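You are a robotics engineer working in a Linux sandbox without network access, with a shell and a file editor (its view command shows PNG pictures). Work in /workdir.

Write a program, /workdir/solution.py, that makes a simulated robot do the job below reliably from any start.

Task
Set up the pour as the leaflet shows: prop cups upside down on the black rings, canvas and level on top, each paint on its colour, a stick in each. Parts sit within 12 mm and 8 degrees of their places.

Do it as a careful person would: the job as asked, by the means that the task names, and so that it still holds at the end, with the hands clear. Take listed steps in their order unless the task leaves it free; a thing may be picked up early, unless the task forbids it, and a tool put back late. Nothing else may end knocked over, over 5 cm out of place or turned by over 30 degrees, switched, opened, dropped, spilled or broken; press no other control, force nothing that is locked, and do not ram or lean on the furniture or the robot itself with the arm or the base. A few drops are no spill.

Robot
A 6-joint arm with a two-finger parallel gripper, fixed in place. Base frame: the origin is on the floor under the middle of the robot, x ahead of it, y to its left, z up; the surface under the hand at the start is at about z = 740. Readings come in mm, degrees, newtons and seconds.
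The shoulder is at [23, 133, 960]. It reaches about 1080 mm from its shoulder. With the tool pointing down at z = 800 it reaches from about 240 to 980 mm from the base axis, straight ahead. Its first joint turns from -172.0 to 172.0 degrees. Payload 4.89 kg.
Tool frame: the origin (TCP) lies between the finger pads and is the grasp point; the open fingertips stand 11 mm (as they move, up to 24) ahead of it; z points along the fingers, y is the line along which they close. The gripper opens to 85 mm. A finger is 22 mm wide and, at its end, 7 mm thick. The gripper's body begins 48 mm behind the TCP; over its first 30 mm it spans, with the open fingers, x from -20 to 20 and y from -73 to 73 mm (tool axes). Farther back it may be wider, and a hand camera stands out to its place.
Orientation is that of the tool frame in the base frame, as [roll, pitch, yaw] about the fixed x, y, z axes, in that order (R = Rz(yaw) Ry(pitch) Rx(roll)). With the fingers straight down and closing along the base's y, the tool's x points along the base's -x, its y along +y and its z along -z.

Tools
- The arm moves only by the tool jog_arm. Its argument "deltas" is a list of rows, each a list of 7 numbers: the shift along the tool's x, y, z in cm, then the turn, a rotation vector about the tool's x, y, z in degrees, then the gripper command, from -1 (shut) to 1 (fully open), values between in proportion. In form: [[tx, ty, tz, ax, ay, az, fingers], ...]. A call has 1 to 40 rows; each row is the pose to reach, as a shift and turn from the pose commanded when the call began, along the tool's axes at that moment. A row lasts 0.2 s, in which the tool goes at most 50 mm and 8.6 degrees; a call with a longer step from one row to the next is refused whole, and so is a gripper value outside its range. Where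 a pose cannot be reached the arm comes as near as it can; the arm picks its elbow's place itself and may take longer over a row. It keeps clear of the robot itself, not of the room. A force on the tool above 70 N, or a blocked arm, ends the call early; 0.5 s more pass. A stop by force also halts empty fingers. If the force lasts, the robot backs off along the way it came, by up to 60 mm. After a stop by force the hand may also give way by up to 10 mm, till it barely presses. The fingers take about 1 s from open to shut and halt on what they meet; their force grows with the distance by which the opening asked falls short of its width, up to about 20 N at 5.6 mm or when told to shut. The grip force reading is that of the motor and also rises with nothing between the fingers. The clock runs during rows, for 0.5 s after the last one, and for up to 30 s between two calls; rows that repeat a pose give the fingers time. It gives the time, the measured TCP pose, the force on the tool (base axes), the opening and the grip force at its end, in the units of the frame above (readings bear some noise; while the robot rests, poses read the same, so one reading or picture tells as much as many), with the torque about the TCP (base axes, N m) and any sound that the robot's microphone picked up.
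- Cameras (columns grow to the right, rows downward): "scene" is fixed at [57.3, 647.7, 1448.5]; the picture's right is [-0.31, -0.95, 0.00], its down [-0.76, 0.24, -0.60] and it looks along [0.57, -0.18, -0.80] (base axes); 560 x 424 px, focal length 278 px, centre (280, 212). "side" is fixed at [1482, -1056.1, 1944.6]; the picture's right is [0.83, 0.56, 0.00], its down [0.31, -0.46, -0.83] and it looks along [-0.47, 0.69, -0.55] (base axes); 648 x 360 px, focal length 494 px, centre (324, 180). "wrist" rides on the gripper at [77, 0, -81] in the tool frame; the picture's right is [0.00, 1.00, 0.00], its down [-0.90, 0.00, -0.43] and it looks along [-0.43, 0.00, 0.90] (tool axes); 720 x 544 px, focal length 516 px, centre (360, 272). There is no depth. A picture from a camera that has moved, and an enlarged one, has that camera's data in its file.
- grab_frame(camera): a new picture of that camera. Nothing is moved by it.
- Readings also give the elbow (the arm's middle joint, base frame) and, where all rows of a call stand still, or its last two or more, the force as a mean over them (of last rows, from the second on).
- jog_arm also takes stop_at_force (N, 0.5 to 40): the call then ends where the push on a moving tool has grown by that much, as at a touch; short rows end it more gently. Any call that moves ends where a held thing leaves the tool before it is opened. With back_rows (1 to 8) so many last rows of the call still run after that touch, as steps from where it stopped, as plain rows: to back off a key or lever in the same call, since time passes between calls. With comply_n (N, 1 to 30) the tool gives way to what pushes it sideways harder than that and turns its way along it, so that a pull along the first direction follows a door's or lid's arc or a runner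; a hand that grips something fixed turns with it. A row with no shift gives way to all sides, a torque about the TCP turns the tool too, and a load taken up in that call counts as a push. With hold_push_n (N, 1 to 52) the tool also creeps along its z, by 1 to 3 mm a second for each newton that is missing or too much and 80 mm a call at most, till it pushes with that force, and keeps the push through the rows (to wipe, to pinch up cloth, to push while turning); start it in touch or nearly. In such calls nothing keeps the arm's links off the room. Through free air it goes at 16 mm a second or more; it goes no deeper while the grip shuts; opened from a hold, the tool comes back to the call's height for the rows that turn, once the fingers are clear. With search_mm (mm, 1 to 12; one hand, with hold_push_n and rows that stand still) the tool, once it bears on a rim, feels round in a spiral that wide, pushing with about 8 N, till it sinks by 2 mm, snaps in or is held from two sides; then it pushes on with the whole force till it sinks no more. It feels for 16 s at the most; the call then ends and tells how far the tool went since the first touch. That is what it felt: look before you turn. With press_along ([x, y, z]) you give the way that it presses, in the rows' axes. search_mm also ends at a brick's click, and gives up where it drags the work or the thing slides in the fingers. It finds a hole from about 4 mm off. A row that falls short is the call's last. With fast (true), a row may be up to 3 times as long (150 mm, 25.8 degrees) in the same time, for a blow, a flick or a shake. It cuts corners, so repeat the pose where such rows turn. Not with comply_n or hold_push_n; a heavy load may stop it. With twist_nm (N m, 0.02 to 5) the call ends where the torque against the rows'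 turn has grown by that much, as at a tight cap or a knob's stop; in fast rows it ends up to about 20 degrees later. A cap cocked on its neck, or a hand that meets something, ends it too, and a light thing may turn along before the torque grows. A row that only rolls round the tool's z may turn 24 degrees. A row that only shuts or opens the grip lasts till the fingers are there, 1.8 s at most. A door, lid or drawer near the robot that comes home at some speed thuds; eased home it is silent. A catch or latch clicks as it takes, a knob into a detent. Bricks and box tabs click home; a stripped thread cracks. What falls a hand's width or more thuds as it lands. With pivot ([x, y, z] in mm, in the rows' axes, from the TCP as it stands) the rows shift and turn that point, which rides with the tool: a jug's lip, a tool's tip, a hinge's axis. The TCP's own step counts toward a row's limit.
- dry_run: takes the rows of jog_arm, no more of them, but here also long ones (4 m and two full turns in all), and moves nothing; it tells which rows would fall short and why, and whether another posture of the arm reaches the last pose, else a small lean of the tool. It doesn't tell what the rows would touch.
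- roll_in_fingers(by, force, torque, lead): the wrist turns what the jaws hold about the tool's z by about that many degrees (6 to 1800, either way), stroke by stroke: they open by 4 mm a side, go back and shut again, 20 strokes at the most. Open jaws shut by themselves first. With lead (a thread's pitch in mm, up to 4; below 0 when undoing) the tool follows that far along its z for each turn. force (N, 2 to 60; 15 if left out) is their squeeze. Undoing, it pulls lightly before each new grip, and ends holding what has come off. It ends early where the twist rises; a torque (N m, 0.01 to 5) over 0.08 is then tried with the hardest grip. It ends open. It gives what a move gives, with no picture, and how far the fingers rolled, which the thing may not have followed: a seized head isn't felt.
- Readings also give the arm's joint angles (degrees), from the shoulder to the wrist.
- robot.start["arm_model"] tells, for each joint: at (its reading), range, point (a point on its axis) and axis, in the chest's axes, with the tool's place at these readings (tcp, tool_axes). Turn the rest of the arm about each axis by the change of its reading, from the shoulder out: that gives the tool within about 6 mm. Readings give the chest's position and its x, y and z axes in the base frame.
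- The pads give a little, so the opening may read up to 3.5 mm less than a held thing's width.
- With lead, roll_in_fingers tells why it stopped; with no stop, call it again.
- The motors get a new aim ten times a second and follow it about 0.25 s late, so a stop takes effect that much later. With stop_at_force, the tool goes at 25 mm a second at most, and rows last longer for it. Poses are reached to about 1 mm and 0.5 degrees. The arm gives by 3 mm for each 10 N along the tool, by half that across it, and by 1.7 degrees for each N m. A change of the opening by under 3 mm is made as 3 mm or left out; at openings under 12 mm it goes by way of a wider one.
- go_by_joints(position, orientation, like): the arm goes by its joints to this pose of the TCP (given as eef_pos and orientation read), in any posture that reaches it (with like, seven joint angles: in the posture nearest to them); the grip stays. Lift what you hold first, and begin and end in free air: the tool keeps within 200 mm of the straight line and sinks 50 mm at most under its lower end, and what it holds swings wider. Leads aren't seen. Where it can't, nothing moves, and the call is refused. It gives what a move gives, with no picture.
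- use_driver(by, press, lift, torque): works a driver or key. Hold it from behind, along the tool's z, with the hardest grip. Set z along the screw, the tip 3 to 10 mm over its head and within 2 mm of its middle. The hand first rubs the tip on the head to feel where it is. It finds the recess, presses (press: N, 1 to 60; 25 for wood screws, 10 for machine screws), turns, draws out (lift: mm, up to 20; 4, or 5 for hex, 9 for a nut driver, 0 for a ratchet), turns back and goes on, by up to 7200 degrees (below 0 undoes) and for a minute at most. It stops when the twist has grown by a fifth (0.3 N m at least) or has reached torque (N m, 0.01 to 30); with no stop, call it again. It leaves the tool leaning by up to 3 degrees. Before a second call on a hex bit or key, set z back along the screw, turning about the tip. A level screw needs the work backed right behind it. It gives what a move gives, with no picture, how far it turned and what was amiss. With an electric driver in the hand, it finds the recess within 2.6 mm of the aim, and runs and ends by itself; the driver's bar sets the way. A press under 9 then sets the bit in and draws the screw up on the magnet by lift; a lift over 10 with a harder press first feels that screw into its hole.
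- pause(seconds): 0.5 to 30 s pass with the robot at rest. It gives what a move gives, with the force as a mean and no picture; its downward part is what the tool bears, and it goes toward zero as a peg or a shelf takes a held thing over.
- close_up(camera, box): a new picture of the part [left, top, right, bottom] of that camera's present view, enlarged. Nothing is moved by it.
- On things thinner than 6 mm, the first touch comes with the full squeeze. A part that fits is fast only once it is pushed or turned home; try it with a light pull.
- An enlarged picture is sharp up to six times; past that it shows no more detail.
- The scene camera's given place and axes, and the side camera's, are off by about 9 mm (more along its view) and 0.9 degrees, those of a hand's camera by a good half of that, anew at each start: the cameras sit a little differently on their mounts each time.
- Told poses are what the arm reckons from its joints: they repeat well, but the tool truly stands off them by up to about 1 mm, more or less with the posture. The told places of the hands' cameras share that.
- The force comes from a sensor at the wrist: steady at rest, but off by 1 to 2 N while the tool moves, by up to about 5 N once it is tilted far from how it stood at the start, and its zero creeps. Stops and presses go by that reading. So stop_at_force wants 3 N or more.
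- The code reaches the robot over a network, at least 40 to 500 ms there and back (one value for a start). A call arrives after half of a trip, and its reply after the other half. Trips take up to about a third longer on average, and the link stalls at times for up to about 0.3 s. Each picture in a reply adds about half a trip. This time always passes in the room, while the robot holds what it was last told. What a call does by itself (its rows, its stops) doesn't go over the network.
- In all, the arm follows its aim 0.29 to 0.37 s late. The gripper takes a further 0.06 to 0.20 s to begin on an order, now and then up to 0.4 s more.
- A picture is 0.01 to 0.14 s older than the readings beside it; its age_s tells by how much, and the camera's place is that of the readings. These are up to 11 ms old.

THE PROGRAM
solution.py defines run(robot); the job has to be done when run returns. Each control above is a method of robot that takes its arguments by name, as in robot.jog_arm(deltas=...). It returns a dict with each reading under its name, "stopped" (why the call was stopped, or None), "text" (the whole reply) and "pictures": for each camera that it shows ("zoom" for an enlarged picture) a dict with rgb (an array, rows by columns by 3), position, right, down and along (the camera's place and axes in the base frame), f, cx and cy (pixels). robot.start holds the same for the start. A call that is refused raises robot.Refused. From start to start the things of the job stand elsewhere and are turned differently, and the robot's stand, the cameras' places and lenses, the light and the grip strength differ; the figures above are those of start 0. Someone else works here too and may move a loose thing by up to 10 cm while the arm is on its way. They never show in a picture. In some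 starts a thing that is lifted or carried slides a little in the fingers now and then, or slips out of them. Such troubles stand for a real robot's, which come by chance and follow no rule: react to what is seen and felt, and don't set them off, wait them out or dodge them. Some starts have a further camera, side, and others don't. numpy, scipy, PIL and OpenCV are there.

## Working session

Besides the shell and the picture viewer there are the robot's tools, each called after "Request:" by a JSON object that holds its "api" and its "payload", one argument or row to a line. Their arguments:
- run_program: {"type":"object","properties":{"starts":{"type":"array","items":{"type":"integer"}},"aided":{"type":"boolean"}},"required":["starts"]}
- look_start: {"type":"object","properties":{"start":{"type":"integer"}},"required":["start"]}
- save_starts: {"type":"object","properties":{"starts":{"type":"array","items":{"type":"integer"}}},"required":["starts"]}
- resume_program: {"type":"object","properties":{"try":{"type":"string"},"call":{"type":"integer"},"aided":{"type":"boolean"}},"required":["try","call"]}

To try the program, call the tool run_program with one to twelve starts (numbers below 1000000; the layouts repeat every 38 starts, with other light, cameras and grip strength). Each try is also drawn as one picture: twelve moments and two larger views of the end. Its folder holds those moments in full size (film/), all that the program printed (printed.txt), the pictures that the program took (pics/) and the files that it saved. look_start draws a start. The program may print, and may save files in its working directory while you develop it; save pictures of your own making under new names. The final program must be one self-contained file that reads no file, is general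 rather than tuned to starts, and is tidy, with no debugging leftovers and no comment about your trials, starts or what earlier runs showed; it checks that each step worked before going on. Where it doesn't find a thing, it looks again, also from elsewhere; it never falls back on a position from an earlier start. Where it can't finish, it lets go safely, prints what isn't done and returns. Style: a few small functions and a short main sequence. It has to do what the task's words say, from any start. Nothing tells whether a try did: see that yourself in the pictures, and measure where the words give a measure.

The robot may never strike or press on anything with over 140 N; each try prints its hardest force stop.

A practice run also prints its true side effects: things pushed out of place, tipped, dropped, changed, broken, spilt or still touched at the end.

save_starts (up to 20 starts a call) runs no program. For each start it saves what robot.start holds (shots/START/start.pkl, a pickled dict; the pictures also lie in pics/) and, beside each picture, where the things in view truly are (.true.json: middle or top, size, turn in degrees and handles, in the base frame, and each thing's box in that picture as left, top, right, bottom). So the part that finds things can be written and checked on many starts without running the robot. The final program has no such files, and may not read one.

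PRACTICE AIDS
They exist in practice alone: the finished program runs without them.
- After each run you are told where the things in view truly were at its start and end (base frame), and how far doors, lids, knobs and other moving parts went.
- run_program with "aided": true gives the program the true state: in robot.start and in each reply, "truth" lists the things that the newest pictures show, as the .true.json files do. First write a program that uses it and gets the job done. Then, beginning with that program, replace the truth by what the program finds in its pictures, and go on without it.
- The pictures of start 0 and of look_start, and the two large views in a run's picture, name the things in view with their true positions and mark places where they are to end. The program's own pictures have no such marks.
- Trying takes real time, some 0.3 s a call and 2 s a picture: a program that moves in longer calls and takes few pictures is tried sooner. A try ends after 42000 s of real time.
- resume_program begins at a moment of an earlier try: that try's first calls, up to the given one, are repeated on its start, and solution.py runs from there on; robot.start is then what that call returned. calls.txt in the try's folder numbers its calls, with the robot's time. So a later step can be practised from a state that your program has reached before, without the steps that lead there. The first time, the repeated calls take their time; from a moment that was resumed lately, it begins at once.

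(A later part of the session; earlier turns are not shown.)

View /tmp/t.png

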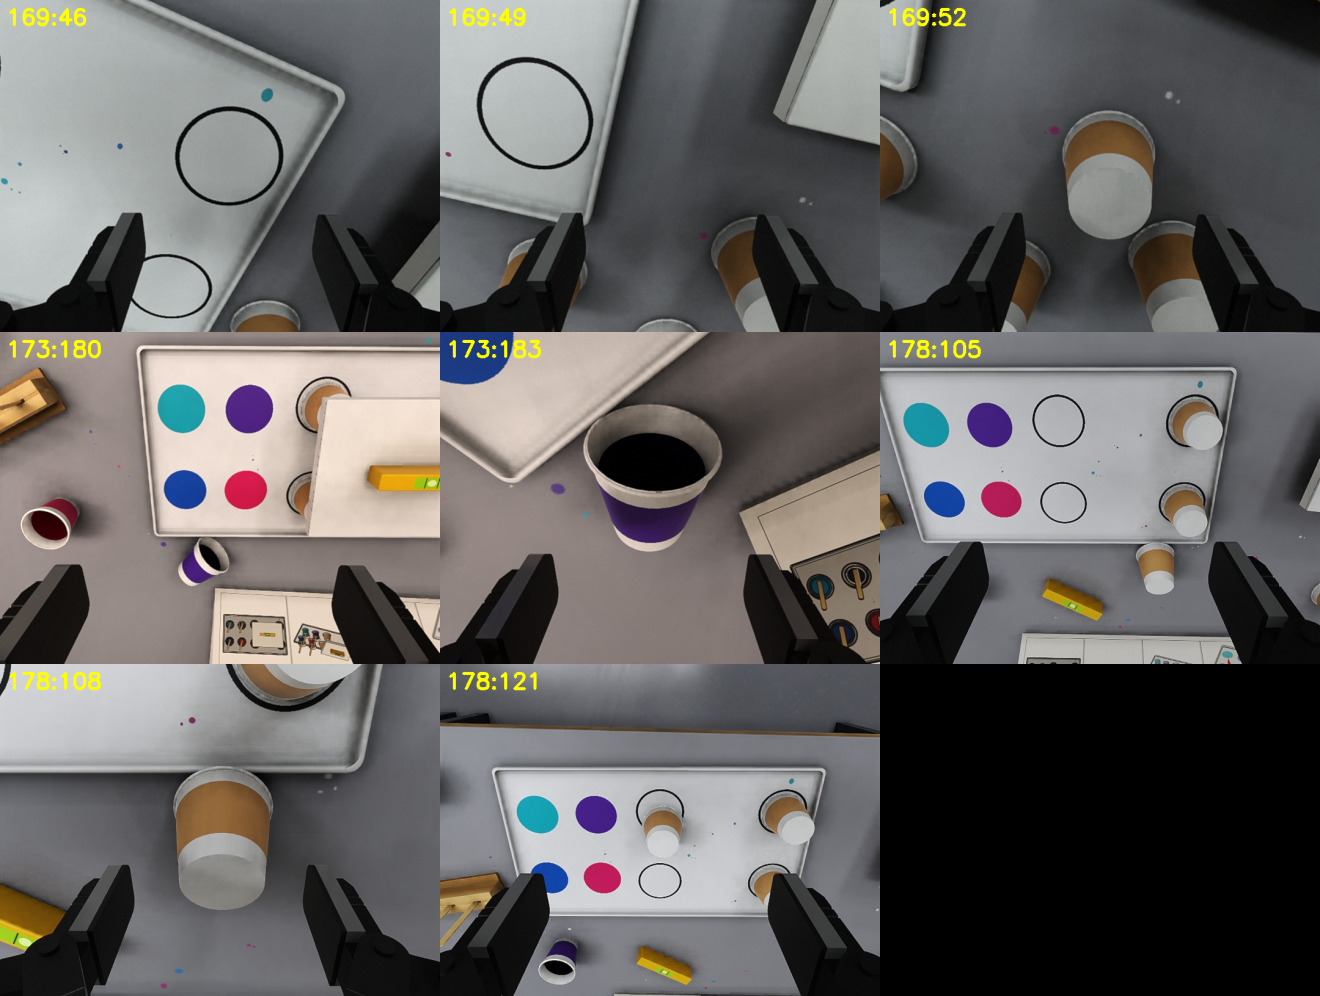

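```bash
cd /workdir; cmp dev/main.py solution.py && echo same; wc -l dev/main.py; sed -n 1,380p dev/main.py
```

```text
same
1058 dev/main.py
"""Sets up the pour: props, canvas, level, paints and sticks, found and checked with the wrist camera.

Lengths are in mm and angles in degrees. A thing's pose is (x, y, z of its underside, yaw).
"""
from dataclasses import dataclass
from functools import cache, partial
from itertools import islice, product

import cv2
import numpy as np
from scipy.optimize import least_squares
from scipy.spatial.transform import Rotation

X, Y, UP = np.eye(3)
TABLE, TRAY_FLOOR, BLOCK_TOP, PROP_TOP, CANVAS_TOP = 740, 744, 780, 800, 817
RINGS = np.array([(-1.5, -57, 0), (-1.5, 57, 0), (-167.5, 57, 0), (-167.5, -57, 0)])
SPOTS = np.array([(85.5, -52, 0), (165.5, -52, 0), (85.5, 52, 0), (165.5, 52, 0)])
SLOTS = np.array([(-59, 0, 6), (-19.7, 0, 6), (19.7, 0, 6), (59, 0, 6)])
OPEN, HOVER, TRIES = 85, 830, 4
HAND_DOWN = np.array([45., -3, 0, 96, 93, 90, -10])
HAND_LEVEL = np.array([42., -8, 0, 124, 17, -80, -90])


class Unfinished(Exception):
    """A step that could not be done."""


# ---------------------------------------------------------------- geometry

def unit(angle):
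    angle = np.radians(angle)
    return np.stack([np.cos(angle), np.sin(angle), np.zeros_like(angle)], -1)


def bearing(v):
    return np.degrees(np.arctan2(v[1], v[0]))


def wrap(angle, period=360):
    return (angle + period / 2) % period - period / 2


def at(p, z):
    return np.array([p[0], p[1], z], float)


def apart(p, q):
    return np.hypot(p[0] - q[0], p[1] - q[1])


def placed(points, poses):
    """Points of a thing's own frame in the base frame, for one pose or many."""
    x, y, z, yaw = np.moveaxis(np.asarray(poses, float)[..., None], -2, 0)
    c, s = np.cos(np.radians(yaw)), np.sin(np.radians(yaw))
    u, v, w = np.transpose(points)
    return np.stack([x + c * u - s * v, y + s * u + c * v, z + w], -1)


def riding(pose, place):
    """The pose of something that stands at this place on a thing."""
    return np.r_[placed([place], pose)[0], pose[3]]


def within(points, pose, half_length, half_width, margin=0):
    offset = np.asarray(points)[..., :2] - pose[:2]
    u, v = abs(offset @ unit(pose[3])[:2]) - half_length, abs(offset @ unit(pose[3] + 90)[:2]) - half_width
    return np.hypot(np.maximum(u, 0), np.maximum(v, 0)) <= margin


def along(corners, count):
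    """Evenly spaced points on a polyline."""
    corners = np.asarray(corners, float)
    run = np.r_[0, np.cumsum(np.linalg.norm(np.diff(corners, axis=0), axis=1))]
    return np.stack([np.interp(np.linspace(0, run[-1], count), run, c) for c in corners.T], -1)


def down(heading, lean=0):
    """Fingers down and leaning toward the heading, which is also the way the camera looks."""
    return Rotation.from_euler('ZY', [heading, 180 - lean], degrees=True)


def fingertip(gap):
    return 24.3 - .95 * (57 - np.sqrt(57 ** 2 - (gap / 2 - 5) ** 2))


def hand_shape(gap):
    """Points on the fingers, the body and the camera, in the tool frame."""
    tip, y = fingertip(gap), gap / 2
    pad = along([(y, tip), (y + 8, tip), (y + 13, tip - 8), (y + 14, tip - 34)], 6)
    knuckle = along([(y + 14, tip - 34), (y + 31, tip - 45), (64 + gap / 9, tip - 97)], 6)
    body = along([(-53, -120), (-53, -85), (-19, -85), (-19, -48), (19, -48), (19, -100), (65, -92), (87, -82), (99, -102)], 28)
    return np.array([(x * w, s * y, z) for w, side in ((11, pad), (19, knuckle)) for y, z in side
                     for x in (-1, 0, 1) for s in (-1, 1)]
                    + [(x, y, z) for x, z in body for y in (-16, 0, 16)] + list(circle(42, -100)[0]))


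# ---------------------------------------------------------------- seeing

WHITE, DARK, WARM, YELLOW, GREEN, VIVID, HUE = range(7)


def ramp(value, zero, one):
    return np.clip((value - zero) / (one - zero), 0, 1)


class View:
    """A wrist picture as maps of colour features, with the fingers blanked out."""

    def __init__(self, picture, gap, mount):
        self.picture, self.centre = picture, np.array([picture['cx'], picture['cy']])
        self.set_mount(mount)
        rgb = cv2.GaussianBlur(picture['rgb'].astype(np.float32), (0, 0), .8)
        grey = rgb[(rgb.min(2) > np.maximum(.75 * rgb.max(2), 30)) & (rgb.max(2) < 245)]
        rgb /= np.median(grey / grey.mean(1, keepdims=True), 0)
        hue, low, high = cv2.cvtColor(rgb, cv2.COLOR_RGB2HSV)[..., 0], rgb.min(2), rgb.max(2)
        strength, light = (high - low) / (high + 12), np.log(low + 12)
        colours = [ramp(abs(wrap(hue - middle)), spread + 8, spread) * ramp(strength, least, least + .35)
                   for middle, spread, least in ((36, 14, .08), (47, 4, .35), (90, 25, .12), (265, 85, .15))]
        self.maps = np.stack([light / .25, -light / .3, *colours, np.where(colours[-1] > .3, hue, np.nan)])
        row, column = np.indices(hue.shape)
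        outward = abs(column - self.centre[0]) - 1.55 * gap
        self.maps[:, (row > 335) & (outward > 35 + .4 * np.maximum(row - 440, 0)) & (outward < row - 230)] = np.nan
        self.maps[:, [0, -1]] = self.maps[:, :, [0, -1]] = np.nan

    def set_mount(self, mount):
        """Corrects the told camera pose by a shift and a turn in the camera's own axes."""
        axes = np.array([self.picture[name] for name in ('right', 'down', 'along')])
        self.eye = self.picture['position'] + mount[:3] @ axes
        self.axes = Rotation.from_rotvec(mount[3:], degrees=True).as_matrix() @ axes

    def pixel(self, points):
        local = (points - self.eye) @ self.axes.T
        return self.centre + self.picture['f'] * local[..., :2] / np.maximum(local[..., 2:], 1)

    def sample(self, points, feature):
        pixel = np.clip(self.pixel(points), 0, np.array(self.maps.shape[:0:-1]) - 1).astype(int)
        return self.maps[feature, pixel[..., 1], pixel[..., 0]]

    def shows(self, points):
        return np.isfinite(self.sample(points, WHITE))


def edge(points, outward, feature, facing=UP, width=0):
    """Probes on an outline where a feature drops outward; with a width, on a drawn line."""
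    return np.column_stack([*np.broadcast_arrays(points, outward, facing), np.full((len(points), 2), (feature, width))])


def circle(radius, z, count=24):
    outward = unit(np.arange(count) * 360 / count)
    return outward * radius + UP * z, outward


def oblong(half_length, half_width, z, count=8):
    t, one = (np.arange(count) * 2 + 1) / count - 1, np.ones(count)
    half = np.r_[np.c_[t, one, one], np.c_[one, t, one]] * (half_length, half_width, z)
    return np.r_[half, half * (-1, -1, 1)], np.repeat([Y, X, -Y, -X], count, 0)


def box_outline(top, bottom, feature):
    """The far edges of a box's top and the near edges of its bottom."""
    return np.r_[edge(*top, feature, -top[1]), edge(*bottom, feature, bottom[1])]


def band_edge(radius, z, sense, taper, feature):
    points, outward = circle(radius, z)
    return edge(points, sense * (UP + taper * outward), feature, outward - taper * UP)


def stick_outline(foot, axis, bare):
    line = foot + axis * np.linspace(bare, 106, 6)[:, None]
    end = foot + axis * 114 + X * np.linspace(-1.5, 1.5, 4)[:, None]
    return np.r_[edge(line + 5 * X, X, WARM), edge(line - 5 * X, -X, WARM), edge(end, axis, WARM)]


def stick_ends(pitch):
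    """The ends of a stick that rises along y at this pitch."""
    axis = np.roll(unit(pitch), 1)
    return UP - 57 * axis * Y + np.outer([0, 114], axis)


def fallen_outline(pitch):
    foot, top = stick_ends(pitch)
    line, across, axis = along([foot, top], 11)[1:-1], X * np.linspace(-1, 1, 3)[:, None], (top - foot) / 114
    return np.r_[edge(line, X, WARM, width=5), edge(line, -X, WARM, width=5),
                 edge(foot + across, -axis, WARM), edge(top + across, axis, WARM)]


def paint_outline():
    (surface, outward), (mouth, _) = circle(23.7, 42.5), circle(26, 56)
    return np.r_[edge(surface, outward + UP, DARK, .15 * UP - outward), edge(mouth, outward, DARK, outward),
                 band_edge(26, 44.8, 1, .15, VIVID), edge(*circle(29, 55, 12), WHITE)]


def leaflet_outline():
    slope, t = np.array([0, .34, .94]), np.linspace(0, 1, 12)[:, None]
    sides = [edge(side * 210 - 96 * Y + slope * t * 150, side, WHITE, np.cross(X, slope)) for side in (X, -X)]
    return np.vstack([edge(X * (400 * t - 200) - 96 * Y, -slope, WHITE, np.cross(X, slope)), *sides])


def shifted(outline, places):
    return np.vstack([outline + np.r_[place, np.zeros(8)] for place in places])


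def tipped(outline, angle, height):
    """A cup's outline tipped about its middle, which comes to that height."""
    turn = Rotation.from_euler('Y', angle, degrees=True)
    points, outward, facing, rest = np.split(outline, [3, 6, 9], 1)
    return np.c_[turn.apply(points - 28 * UP) + height * UP, turn.apply(outward), turn.apply(facing), rest]


def toppled_outline(low_radius, high_radius, feature, angle):
    """The edges and flanks of a cup's band, with the cup on its side."""
    taper, flank = (high_radius - low_radius) / 34, along([(0, low_radius - 2, 15), (0, high_radius - 2, 41)], 8)
    return tipped(np.r_[band_edge(low_radius, 11.2, -1, taper, feature), band_edge(high_radius, 45, 1, taper, feature),
                        edge(flank, Y, feature, -X, 3), edge(flank * (1, -1, 1), -Y, feature, -X, 3)], angle, 23.5)


def match(outline, views, poses, blur):
    """How well the views show the outline at each pose, from 0 to 1."""
    points, outward, facing, feature, width = np.split(outline, [3, 6, 9, 10], 1)
    inner, outer = placed(points - outward * blur * (width == 0), poses), placed(points + outward * (blur + width), poses)
    facing, feature = placed(facing, poses * (0, 0, 0, 1)), feature.ravel().astype(int)
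    total, count = 0, len(outline) / 4
    for view in views:
        drop = np.clip(view.sample(inner, feature) - view.sample(outer, feature), -1, 1)
        seen = np.isfinite(drop) & (np.einsum('...k,...k', facing, view.eye - inner) > 0)
        total, count = total + np.where(seen, drop, 0).sum(-1), count + seen.sum(-1)
    return total / count


@dataclass(eq=False)
class Kind:
    """A sort of thing: its looks, its bulk as (half length, half width, rounding, height), and its grip."""
    outline: np.ndarray
    solids: tuple = ()
    symmetry: int = 0
    grid: float = 6
    grip_height: float = 0
    entry_gap: float = 0
    grip_gap: float = 0
    slant: float = 0

    def refine(self, views, pose, blur):
        size, steps = np.hypot(*self.outline[:, :2].T).max(), np.linspace(-1, 1, 5)
        nearby = np.stack(np.meshgrid(steps, steps, 0, steps * 57 / size if self.symmetry else 0), -1).reshape(-1, 4)
        while blur > .5:
            scores = match(self.outline, views, pose + nearby * blur, max(blur, 1.2))
            pose = pose + np.average(nearby, 0, np.exp(150 * (scores - scores.max()))) * blur
            blur *= .65
        return pose, match(self.outline, views, pose, 2)

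    def search(self, views, centre, radius, keep=6, allowed=lambda places: True):
        """The best (pose, score) pairs around a point, best first."""
        size, steps = np.hypot(*self.outline[:, :2].T).max(), np.arange(-radius, radius + 1, self.grid)
        places = np.stack(np.meshgrid(steps, steps, 0), -1).reshape(-1, 3)
        places = places[(np.hypot(*places[:, :2].T) <= radius) & allowed(places + centre[:3])] + centre[:3]
        yaws = np.arange(0, self.symmetry, 75 * self.grid / size) if self.symmetry else np.r_[centre, 0][3:4]
        sparse = self.outline[::max(1, len(self.outline) // 24)]
        scores = np.array([match(sparse, views, np.c_[places, np.full(len(places), yaw)], .8 * self.grid) for yaw in yaws])
        found = []
        for _ in range(keep if len(places) else 0):
            j, i = np.unravel_index(scores.argmax(), scores.shape)
            found.append(self.refine(views, np.r_[places[i], yaws[j]], self.grid))
            scores[np.ix_(abs(wrap(yaws - yaws[j])) < 25, apart(places.T, places[i]) < 3 * self.grid)] = -1
        return sorted(found, key=lambda pair: -pair[1])


SURE = .3
SPOT = Kind(edge(*circle(27.5, 0, 23), VIVID), grid=2)
RING = Kind(np.vstack([edge(circle(31, 0)[0], side * circle(31, 0)[1], DARK, width=2) for side in (1, -1)]), grid=2)
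PALETTE = Kind(shifted(SPOT.outline[::2], SPOTS - SPOTS.mean(0)), symmetry=180, grid=12)
TRAY = Kind(np.r_[shifted(SPOT.outline[::2], SPOTS), shifted(RING.outline[::5], RINGS)], [(210, 120, 0, 8)], 360, 10)
PROP = Kind(np.r_[band_edge(20.7, 45, 1, -.15, WARM), band_edge(26, 11.2, -1, -.15, WARM)], [(0, 0, 29, 25), (0, 0, 24, 56)],
            grip_height=39, entry_gap=68, grip_gap=44.5)
PAINT = Kind(paint_outline(), [(0, 0, 29, 56)], grip_height=50, entry_gap=68, grip_gap=47.5)
LEVEL = Kind(np.r_[box_outline(oblong(50, 9, 28), oblong(50, 9, 0), YELLOW), edge(*oblong(16, 5.5, 28, 5), GREEN)],
             [(50, 9, 0, 28)], 180, 8, grip_height=38, entry_gap=42)
CANVAS = Kind(box_outline(oblong(101.5, 76, 17, 11), oblong(101.5, 76, 0, 11), WHITE), [(101.5, 76, 0, 17)], 180, 14)
BLOCK = Kind(None, [(35, 68, 0, 40)])
HOLDER = Kind(box_outline(oblong(85, 13, 36), oblong(85, 25, 0), WARM), [(85, 25, 0, 6), (85, 13, 0, 36)], 180, 10)
STICK = Kind(stick_outline(0 * UP, UP, 55), [(5, 1, 3, 114)], grid=3, grip_height=112, entry_gap=24)
STIRRER = Kind(stick_outline(2 * UP - 33 * Y, np.array([0, .59, .81]), 74), [(5, 36, 3, 96)], 360, 3)
PERCHED = {kind: [Kind(tipped(kind.outline, angle, 31), symmetry=360) for angle in (10, 15, 20)] for kind in (PROP, PAINT)}
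TOPPLED = {kind: Kind(outline, [(30, 28, 0, 56)], 360, grip_height=34, entry_gap=68, grip_gap=45, slant=slant)
           for kind, outline, slant in ((PROP, toppled_outline(26, 20.7, WARM, 99), 92), (PAINT, toppled_outline(20.7, 26, VIVID, 81), 81))}
FALLEN = {pitch: Kind(fallen_outline(pitch), symmetry=360) for pitch in (0, 6, 13, 21, 30, 38, 46, 54, 62, 70, 80)}
LEAFLET = Kind(leaflet_outline(), [(210, 96 - .36 * z, 0, z + 38) for z in range(0, 265, 38)], 360, 16)


def band_hues(views, pose):
    """The vivid hues on the near side of a cup's band, in the views that look in under its rim."""
    hues = np.ravel([view.sample(pose[:3] + 24 * unit(bearing(view.eye - pose[:3]) + np.arange(-40, 41, 10)) + z * UP, HUE)
                     for view, z in product(views, (26, 31, 36)) if apart(view.eye, pose) > .35 * (view.eye[2] - pose[2])])
    return hues[np.isfinite(hues)]


def mark_sightings(views, tray):
    """(view, index, pixel) for each ring and spot that a view shows near its place on the tray."""
    sightings = []
    for view, (i, place) in product(views, enumerate(placed(np.r_[RINGS, SPOTS], tray))):
        if view.shows(place + circle(34, 0)[0]).all():
            pose, score = (RING if i < len(RINGS) else SPOT).search([view], place, 24, 1)[0]
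            if score > .55:
                sightings.append((view, i, view.pixel(pose[:3])))
    return sightings


def calibrate(views, tray):
    """The camera's mounting error and the tray's pose, from the marks as seen from several sides."""
    sightings = mark_sightings(views, tray)
    if len(sightings) < 12:
        raise Unfinished("the tray's marks cannot be made out")

    def errors(guess):
        for view in views:
            view.set_mount(guess[:6])
        marks = placed(np.r_[RINGS, SPOTS], np.insert(guess[6:], 2, TRAY_FLOOR))
        return np.concatenate([view.pixel(marks[i]) - pixel for view, i, pixel in sightings]
                              + [guess[:6] / (20, 20, 30, 2, 2, 2)])

    best = least_squares(errors, np.r_[np.zeros(6), np.delete(tray, 2)], loss='soft_l1', f_scale=.5).x
    return best[:6], np.insert(best[6:], 2, TRAY_FLOOR)


# ---------------------------------------------------------------- moving

class Arm:
    """Moves in the base frame, and knows what it can reach."""

    def __init__(self, robot):
        self.robot, self.gap = robot, OPEN
        self.model = {name: np.array(value) for name, value in robot.start['arm_model'].items()}
        self.note(robot.start)

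    def note(self, reply):
        self.reply, self.p = reply, np.array(reply['eef_pos'])
        self.R = Rotation.from_euler('xyz', reply['orientation'], degrees=True)

    def forward(self, joints):
        """The tool's position and axes at these joint angles, and each joint's point and axis."""
        model, turn, shift, points, axes = self.model, np.eye(3), np.array(self.robot.start['chest position']), [], []
        turns = Rotation.from_rotvec(model['axis'] * (joints - model['at'])[:, None], degrees=True).as_matrix()
        for point, axis, own in zip(model['point'], model['axis'], turns):
            points.append(turn @ point + shift)
            axes.append(turn @ axis)
            turn = turn @ own
            shift = points[-1] - turn @ point
        return turn @ model['tcp'] + shift, turn @ model['tool_axes'].T, np.array(points), np.array(axes)

    def reaches(self, p, R, like=HAND_DOWN):
        """Whether the pose is within the joints' ranges, with room to spare, in that kind of posture."""
        joints = np.r_[bearing(p) - 12, like[1:]]
        if like is HAND_DOWN:
            joints[6] = wrap(joints[0] + 90 - bearing(R.apply(Y)))
        for _ in range(30):
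            tcp, turn, points, axes = self.forward(joints)
            error = np.r_[(p - tcp) / 300, Rotation.from_matrix(R.as_matrix() @ turn.T).as_rotvec()]
            if abs(error).max() < 2e-3:
                spare = np.minimum(joints - self.model['range'][:, 0], self.model['range'][:, 1] - joints)
                return (spare >= (5, 5, 0, 3, 5, 12, 8)).all() and joints[3] > 10
            jacobian = np.r_[np.cross(axes, tcp - points).T / 300, axes.T]
            change = np.degrees(jacobian.T @ np.linalg.solve(jacobian @ jacobian.T + 1e-3 * np.eye(6), error))
            joints += change * min(1, 25 / abs(change).max())
        return False

    def rows(self, poses):
        back = self.R.inv()
        return [np.r_[back.apply(p - self.p) / 10, (back * R).as_rotvec(degrees=True), 2 * gap / OPEN - 1].tolist()
                for p, R, gap in poses]

    def can_follow(self, poses):
        return 'fall short' not in self.robot.dry_run(deltas=self.rows(poses))['text']

    def follow(self, poses, step=35, turn=7, **stops):
        """Goes through (position, rotation, gap) poses; tells whether it came to the last."""
        rows, (p0, R0) = [], (self.p, self.R)
        for p, R, gap in poses:
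            twist = (R0.inv() * R).as_rotvec(degrees=True)
            count = int(max(np.linalg.norm(p - p0) / step, np.linalg.norm(twist) / turn)) + 1
            rows += [(p0 + (p - p0) * t, R0 * Rotation.from_rotvec(twist * t, degrees=True), gap)
```

```bash
cd /workdir; sed -n 380,740p dev/main.py
```

```text
            rows += [(p0 + (p - p0) * t, R0 * Rotation.from_rotvec(twist * t, degrees=True), gap)
                     for t in np.arange(1, count + 1) / count]
            p0, R0 = p, R
        rows.append(rows[-1])
        while rows:
            batch, rows = rows[:40], rows[40:]
            self.gap = batch[-1][2]
            self.note(self.robot.jog_arm(deltas=self.rows(batch), **stops))
            if 'left the tool' in (self.reply['stopped'] or '') and self.holds():
                rows = batch[np.argmin([np.linalg.norm(p - self.p) for p, _, _ in batch]) + 1:] + rows
            elif self.reply['stopped'] or np.linalg.norm(batch[-1][0] - self.p) > 6:
                return False
        return True

    def move(self, p, R=None, gap=None, **options):
        return self.follow([(p, self.R if R is None else R, self.gap if gap is None else gap)], **options)

    def grip(self, gap):
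        """Sets the opening, easing onto a soft thing, and waits until the fingers are still."""
        if 0 < gap < self.gap:
            self.robot.jog_arm(deltas=self.rows([(self.p, self.R, step) for step in np.linspace(gap + 12, gap, 25)]))
        self.gap = gap
        self.note(self.robot.jog_arm(deltas=self.rows([(self.p, self.R, gap)])))
        still = 0
        for _ in range(12):
            before = self.reply['finger_gap']
            self.note(self.robot.pause(seconds=.5))
            still = still + 1 if abs(self.reply['finger_gap'] - before) < .7 else 0
            if still == 2:
                break

    def holds(self, width=None):
        if width:
            return abs(self.reply['finger_gap'] - width) < 4
        return self.reply['grasp_force'] > .45 if self.gap else self.reply['finger_gap'] > 1.2

    def swing(self, *postures):
        for joints in postures:
            p, turn = self.forward(joints)[:2]
            self.note(self.robot.go_by_joints(position=p.tolist(), like=joints.tolist(),
                                              orientation=Rotation.from_matrix(turn).as_euler('xyz', degrees=True).tolist()))


# ---------------------------------------------------------------- the bench

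@dataclass(eq=False)
class Part:
    name: str
    kind: Kind
    pose: np.ndarray
    tracked: bool = True
    toppled: bool = False

    @property
    def form(self):
        return TOPPLED[self.kind] if self.toppled else self.kind

    def covers(self, points, margin=0):
        return np.any([within(points, self.pose, a, b, r + margin) for a, b, r, _ in self.form.solids], 0)

    def sits_at(self, goal, tolerance=5):
        turned = abs(wrap(self.pose[3] - goal[3], self.form.symmetry)) if self.form.symmetry else 0
        return apart(self.pose, goal) < tolerance and abs(self.pose[2] - goal[2]) < 6 and turned < tolerance * .7


class Bench:
    """What stands where, kept up to date from pictures, and moves that keep clear of it."""
    CELL, CORNER, MIDDLE = 3, -300, np.array([520., 480, TABLE])

    def __init__(self, robot):
        self.arm, self.parts, self.mount, self.tray = Arm(robot), [], np.zeros(6), None
        self.places, self.spot_hues, self.full_slots = {}, None, list(SLOTS)

    def every(self, kind):
        return [part for part in self.parts if part.kind is kind]

    def goal(self, part):
        """Where a part belongs: the parts of a kind take that kind's places in their order."""
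        return riding(self.tray.pose, self.places[part.kind][self.every(part.kind).index(part)])

    def match_colour(self, cup, views):
        """Gives a paint the spot that is nearest in hue to its band, in exchange for the spot it had."""
        hues = band_hues(views, cup.pose)
        if len(hues) > 8:
            i, j = map(self.parts.index, (cup, self.every(PAINT)[abs(self.spot_hues - np.median(hues)).argmin()]))
            self.parts[i], self.parts[j] = self.parts[j], self.parts[i]

    def place_is_taken(self, part):
        return any(other.covers(self.goal(part), 27) for other in self.every(part.kind) if other is not part)

    def in_place(self, part, tolerance):
        return not part.toppled and part.sits_at(self.goal(part), tolerance)

    def sticks(self):
        return [Part('stick', STICK, riding(holder.pose, slot)) for holder in self.every(HOLDER) for slot in self.full_slots]

    def photo(self):
        return View(self.arm.robot.grab_frame(camera='wrist')['pictures']['wrist'], self.arm.gap, self.mount)

    def ground(self, point):
        """The height of the surface on which a thing at this point would stand."""
        if any(canvas.covers(point) and canvas.pose[2] == PROP_TOP for canvas in self.every(CANVAS)):
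            return CANVAS_TOP
        return TRAY_FLOOR if self.tray.covers(point) else TABLE

    def bare_spot_behind(self, view, point):
        behind = view.eye + (point - view.eye) * (TRAY_FLOOR - view.eye[2]) / (point[2] - view.eye[2])
        return any(apart(behind, spot) < 22 and match(SPOT.outline, [view], np.r_[spot, 0], 2) > .55
                   for spot in placed(SPOTS, self.tray.pose))

    def look_alike(self, part, views, pose):
        """Whether something else may pass for the part at this pose: the tray's rim, a bare spot or another thing."""
        if part.kind is CANVAS:
            return abs(wrap(pose[3] - part.pose[3], 180)) > 45
        return (part.kind is PAINT and any(self.bare_spot_behind(view, pose[:3] + 35 * UP) for view in views)
                or any(other.covers(pose) for other in self.parts if other is not part and other.kind in (part.kind, LEVEL, HOLDER, BLOCK)))

    def sight(self, part, forms, views, centre, radius, seen):
        """Adopts the best match for a part in these forms, if it clearly beats the score so far; returns the score."""
        found = [(score, form, pose) for form in forms for pose, score in form.search(views, centre, radius, 12)]
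        for score, form, pose in sorted(found, key=lambda triple: -triple[0]):
            if score > max(SURE + .05, seen + .1) and not self.look_alike(part, views, pose):
                part.pose = np.r_[at(pose, self.ground(pose) if part.kind.grip_height else pose[2]), pose[3]]
                part.toppled = form.slant > 0
                return score
        return seen

    def relocate(self, part, views, centre, radius, seen=0):
        """Searches for a part, a cup that does not clearly stand also toppled or tilted; tells whether it is seen."""
        seen = self.sight(part, [part.kind], views, centre, radius, seen)
        if part.kind in TOPPLED and seen < SURE + .15:
            seen = self.sight(part, [TOPPLED[part.kind]] + ([] if seen else PERCHED[part.kind]), views, centre, radius, seen)
        return seen > 0

    def track(self, part, view):
        """Updates the pose of a part that the view should show; tells whether it was seen."""
        if view.shows(placed(part.form.outline[:, :3], part.pose)).mean() < .7:
            return False
        pose, score = part.form.refine([view], part.pose, 4)
        if score < SURE:
            return self.relocate(part, [view], part.pose, 130)
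        part.pose = pose
        return self.relocate(part, [view], pose, 130, score)

    def look(self):
        view = self.photo()
        return view, [part for part in self.parts if part.tracked and self.track(part, view)]

    def inspect(self, point, distance, turn=0):
        """Looks at a point from that far away, with the camera turned that much from the robot's side."""
        for lean in (0, 12, 24, 36):
            R = down(bearing(point) + turn, lean)
            p = point[:3] - R.apply(np.array([-.43, 0, .9]) * distance + (77, 0, -81))
            if self.arm.reaches(p, R):
                self.travel(p, bearing(point) + turn, lean, OPEN)
                break
        return self.look()

    def overlook(self, points, distance):
        """Looks at the middle of some points, square to the tray."""
        middle = np.mean(points, 0)[:3] + 30 * UP
        return self.inspect(middle, distance, self.away() - bearing(middle))

    def sweep(self, radius, z, lean):
        """Pictures of the whole table, taken on an arc above everything on it."""
        views = []
        for azimuth in sorted(range(-4, 82, 17), reverse=bearing(self.arm.p) > 40):
            self.travel(at(unit(azimuth) * radius, z), azimuth, lean, OPEN)
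            views.append(self.photo())
        return views

    def seek(self, part):
        """Finds a part from further back, then from either side, then anywhere on the table."""
        for distance, turn in ((330, 0), (400, 45), (400, -45)):
            view, seen = self.inspect(part.pose, distance, turn)
            if part in seen or self.relocate(part, [view], part.pose, 300):
                return
        if not self.relocate(part, self.sweep(560, 1150, 10), at(part.pose, TABLE), 800):
            raise Unfinished(f'the {part.name} cannot be found')

    def face(self, part):
        """Looks squarely at an oblong part, or else seeks it; returns the view."""
        for _ in range(TRIES):
            view, seen = self.inspect(part.pose, 340, self.away(part.pose) - bearing(part.pose))
            if part in seen:
                return view
            self.seek(part)
        raise Unfinished(f'the {part.name} cannot be made out')

    def heights(self, margin, *without):
        """A function that gives the top of whatever stands within the margin of each point."""
        steps = np.arange(self.CORNER, 1300, self.CELL)
        cells = np.stack(np.meshgrid(steps, steps, indexing='ij'), -1)
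        tops = np.full(cells.shape[:2], float(TABLE))
        for part in self.parts + self.sticks():
            for a, b, rounding, height in part.form.solids if part not in without else ():
                tops = np.maximum(tops, within(cells, part.pose, a, b, rounding + margin) * (part.pose[2] + height))

        def top(points):
            cell = np.clip(np.rint((points[..., :2] - self.CORNER) / self.CELL), 0, len(steps) - 1).astype(int)
            return tops[cell[..., 0], cell[..., 1]]
        return top

    def stances(self, part, pose, headings, leans):
        """Each (heading, lean) in which the open hand fits around a part at this pose, the roomiest and plainest first."""
        shape, now = hand_shape(part.kind.entry_gap), bearing(self.arm.R.apply(Y)) - 90
        options = sorted(product(headings, leans), key=lambda pair: 6 * abs(pair[1]) + .5 * abs(wrap(pair[0] - now))
                         + .6 * abs(wrap(pair[0] - bearing(pose))))
        for margin in (14, 8, 3, 0):
            top = self.heights(margin, part, self.tray)
            for heading, lean in options:
                R = down(heading, lean)
                p = grip_point(part, pose, R)
                points = p + R.apply(shape)
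                if (points[:, 2] > top(points) + 2).all() and self.arm.reaches(p, R) and self.arm.reaches(above(p), R):
                    yield heading, lean

    def travel(self, goal, heading, lean, gap, load=None):
        """Goes to a pose over or around what is in the way; a load stays as low as it safely can."""
        arm, start = self.arm, self.arm.p
        heading_now = bearing(arm.R.apply(Y)) - 90
        lean_now = np.degrees(np.arcsin(arm.R.apply(UP) @ unit(heading_now)))
        ends = [bearing(p) - 15 + wrap(h - bearing(p) + 15) for p, h in ((start, heading_now), (goal, heading))]
        count = int(max(apart(start, goal) / 18, abs(ends[1] - ends[0]) / 6, abs(lean - lean_now) / 6)) + 3
        progress = np.linspace(0, 1, count) ** 2
        if np.hypot(*goal[:2]) > np.hypot(*start[:2]):
            progress = 1 - progress[::-1]
        turns = [down(ends[0] + t * (ends[1] - ends[0]), lean_now + t * (lean - lean_now)) for t in progress]
        shape = hand_shape(max(gap, arm.gap))
        if load:
            a, b, rounding, height = load.form.solids[0]
            underside = oblong(a, b, 0)[0] if a else circle(rounding, 0)[0]
            shape = np.r_[shape, arm.R.inv().apply(placed(np.r_[underside, underside + height * UP], load.pose) - start)]
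        for route in self.routes(start, goal, np.array([R.apply(shape) for R in turns]), load):
            if all(arm.reaches(p, R) for p, R in zip(route[1:], turns[1:])):
                arrived = arm.follow([(route[0], arm.R, arm.gap)] + [(p, R, gap) for p, R in zip(route, turns)])
                if arrived or load and not arm.holds():
                    return arrived
                break
        raise Unfinished('the way is blocked')

    def routes(self, start, goal, swept, load):
        """Ways on which the swept points pass over everything, the roomiest and then the shortest and lowest first."""
        for margin in (12, 5, 0):
            top, plans = self.heights(margin, load), []
            for corners in self.detours(start, goal, 7 if load else 3):
                route = along([start, *corners, goal], len(swept))
                needed = (top(route[:, None] + swept) - swept[..., 2]).max(1) + 14
                route[:, 2] = np.max([route[:, 2], needed, np.r_[needed[1:], 0], np.r_[0, needed[:-1]]], 0)
                length = np.linalg.norm(np.diff(np.r_[[start], route, [goal]], axis=0), axis=1).sum()
                plans.append((length * (1 + (route[:, 2] - start[2]).mean() / 20 if load else 1), route))
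            yield from (route for _, route in sorted(plans, key=lambda plan: plan[0])[:60])

    def detours(self, start, goal, choices):
        """Corners to go by: none, or two that stay behind the tray's front edge, over the table."""
        yield []
        side, way = unit(bearing(goal - start) + 90), goal - start
        offsets = np.linspace(-25, 25, 2 * choices + 1) * choices
        for (t, u), a, b in product(((.05, .95), (.3, .7)), offsets, offsets):
            corners = [start + way * t + side * a, start + way * u + side * b]
            if not self.tray or all((p - self.tray.pose[:3]) @ unit(self.away()) > -120 for p in corners):
                yield corners

    def away(self, pose=None):
        """The heading across the tray, or another oblong, that points away from the robot."""
        pose = self.tray.pose if pose is None else pose
        return bearing(pose) + wrap(pose[3] + 90 - bearing(pose), 180)


def grip_point(part, pose, R):
    return at(pose, pose[2] + part.form.grip_height - 10) - R.apply(UP) * 10


def above(p):
    return at(p, max(HOVER, p[2] + 40))


# ---------------------------------------------------------------- finding everything

def find_tray(bench, views):
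    """Finds the tray and calibrates the camera on its marks."""
    guesses = [np.r_[pose[:3] - unit(pose[3] + turn) * SPOTS[:, 0].mean(), pose[3] + turn]
               for pose, _ in PALETTE.search(views, at(bench.MIDDLE, TRAY_FLOOR), 600, 3) for turn in (0, 180)]
    tray = max(guesses, key=lambda guess: len(mark_sightings(views, guess)))
    for turn in (80, -80):
        heading = bench.away(tray) + turn
        bench.travel(at(tray[:3] - unit(heading) * 110, 1060), heading, 0, OPEN)
        views.append(bench.photo())
    bench.mount, tray = calibrate(views, tray)
    bench.tray = Part('tray', TRAY, tray)
    bench.parts.append(bench.tray)


WANTED = (('canvas', CANVAS, BLOCK_TOP, 1), ('prop cup', PROP, TABLE, 4), ('paint cup', PAINT, TABLE, 4),
          ('level', LEVEL, TABLE, 1), ('stick holder', HOLDER, TABLE, 1), ('leaflet', LEAFLET, TABLE, 1))


def find_parts(bench, views):
    """Adds the parts that the views show to the bench; returns the names of those still missing."""
    for name, kind, z, count in WANTED:
        if len(bench.every(kind)) < count:
            margin = 120 if kind is LEAFLET else 10

            def free(places):
                return ~np.any([part.covers(places, margin) for part in bench.parts], 0)
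            for pose, score in kind.search(views, at(bench.MIDDLE, z), 720, 2 * count + 4, free):
                if score > SURE and free(pose) and len(bench.every(kind)) < count:
                    bench.parts.append(Part(name, kind, pose, kind is not LEAFLET))
    return [name for name, kind, _, count in WANTED if len(bench.every(kind)) < count]


def assign_places(bench, views):
    """Each paint gets the spot of its colour; the nearest props, needing the least lean, get the tightest rings."""
    tray, canvas = bench.tray.pose, bench.every(CANVAS)[0].pose
    bench.places = {PROP: sorted(RINGS, key=lambda ring: apart(riding(tray, ring), canvas)), PAINT: SPOTS,
                    CANVAS: [at(RINGS.mean(0), PROP_TOP - TRAY_FLOOR)], LEVEL: [at(RINGS.mean(0), CANVAS_TOP - TRAY_FLOOR)]}
    bench.parts.sort(key=lambda part: np.hypot(*part.pose[:2]))
    bench.spot_hues = np.array([np.nanmedian([view.sample(spot + circle(12, 0)[0], HUE) for view in views])
                                for spot in placed(SPOTS, tray)])
    for cup in bench.every(PAINT):
        bench.match_colour(cup, views)


def survey(bench):
    """Finds all parts and where each of them belongs."""
    bench.arm.move(at(bench.arm.p, max(bench.arm.p[2], 1060)), gap=OPEN)
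    views = bench.sweep(560, 1150, 10)
    find_tray(bench, views)
    if find_parts(bench, views):
        views += bench.sweep(700, 1080, 15)
        missing = find_parts(bench, views)
        if missing:
            raise Unfinished(f"there is no sight of the {', '.join(missing)}")
    bench.parts.append(Part('block', BLOCK, bench.every(CANVAS)[0].pose - (0, 0, 40, 0), False))
    assign_places(bench, views)


# ---------------------------------------------------------------- cups and level

def plan_grip(bench, part):
    """The hand's (heading, lean) at the part and at its place, such that the part arrives upright.

    Where the hand cannot come square to an oblong thing it comes askew, and the jaws turn the thing into line.
    """
    def headings(kind, pose):
        return pose[3] + np.array([0, 180]) if kind.symmetry else bench.away() + np.arange(0, 360, 7.5)

    goal = bench.goal(part)
    at_goal = cache(lambda lean: next(bench.stances(part, goal, headings(part.kind, goal), [lean]), None))
    for skew in (0, 10, -10, 20, -20) if part.form.symmetry else (0,):
        for heading, lean in bench.stances(part, part.pose, headings(part.form, part.pose) + skew, range(-40, 49, 8)):
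            upright = lean + part.form.slant * np.sign(unit(heading) @ unit(part.pose[3]))
            if abs(upright) <= 52 and at_goal(upright):
                return (heading, lean), at_goal(upright)
    raise Unfinished(f'there is no room for the hand at the {part.name}')


def hover(bench, part):
    """Brings the open hand over a part until a last look finds all as planned; returns the plan for the grip."""
    for _ in range(TRIES + 1):
        form, goal, expected = part.form, bench.goal(part), {other: other.pose.copy() for other in bench.parts}
```

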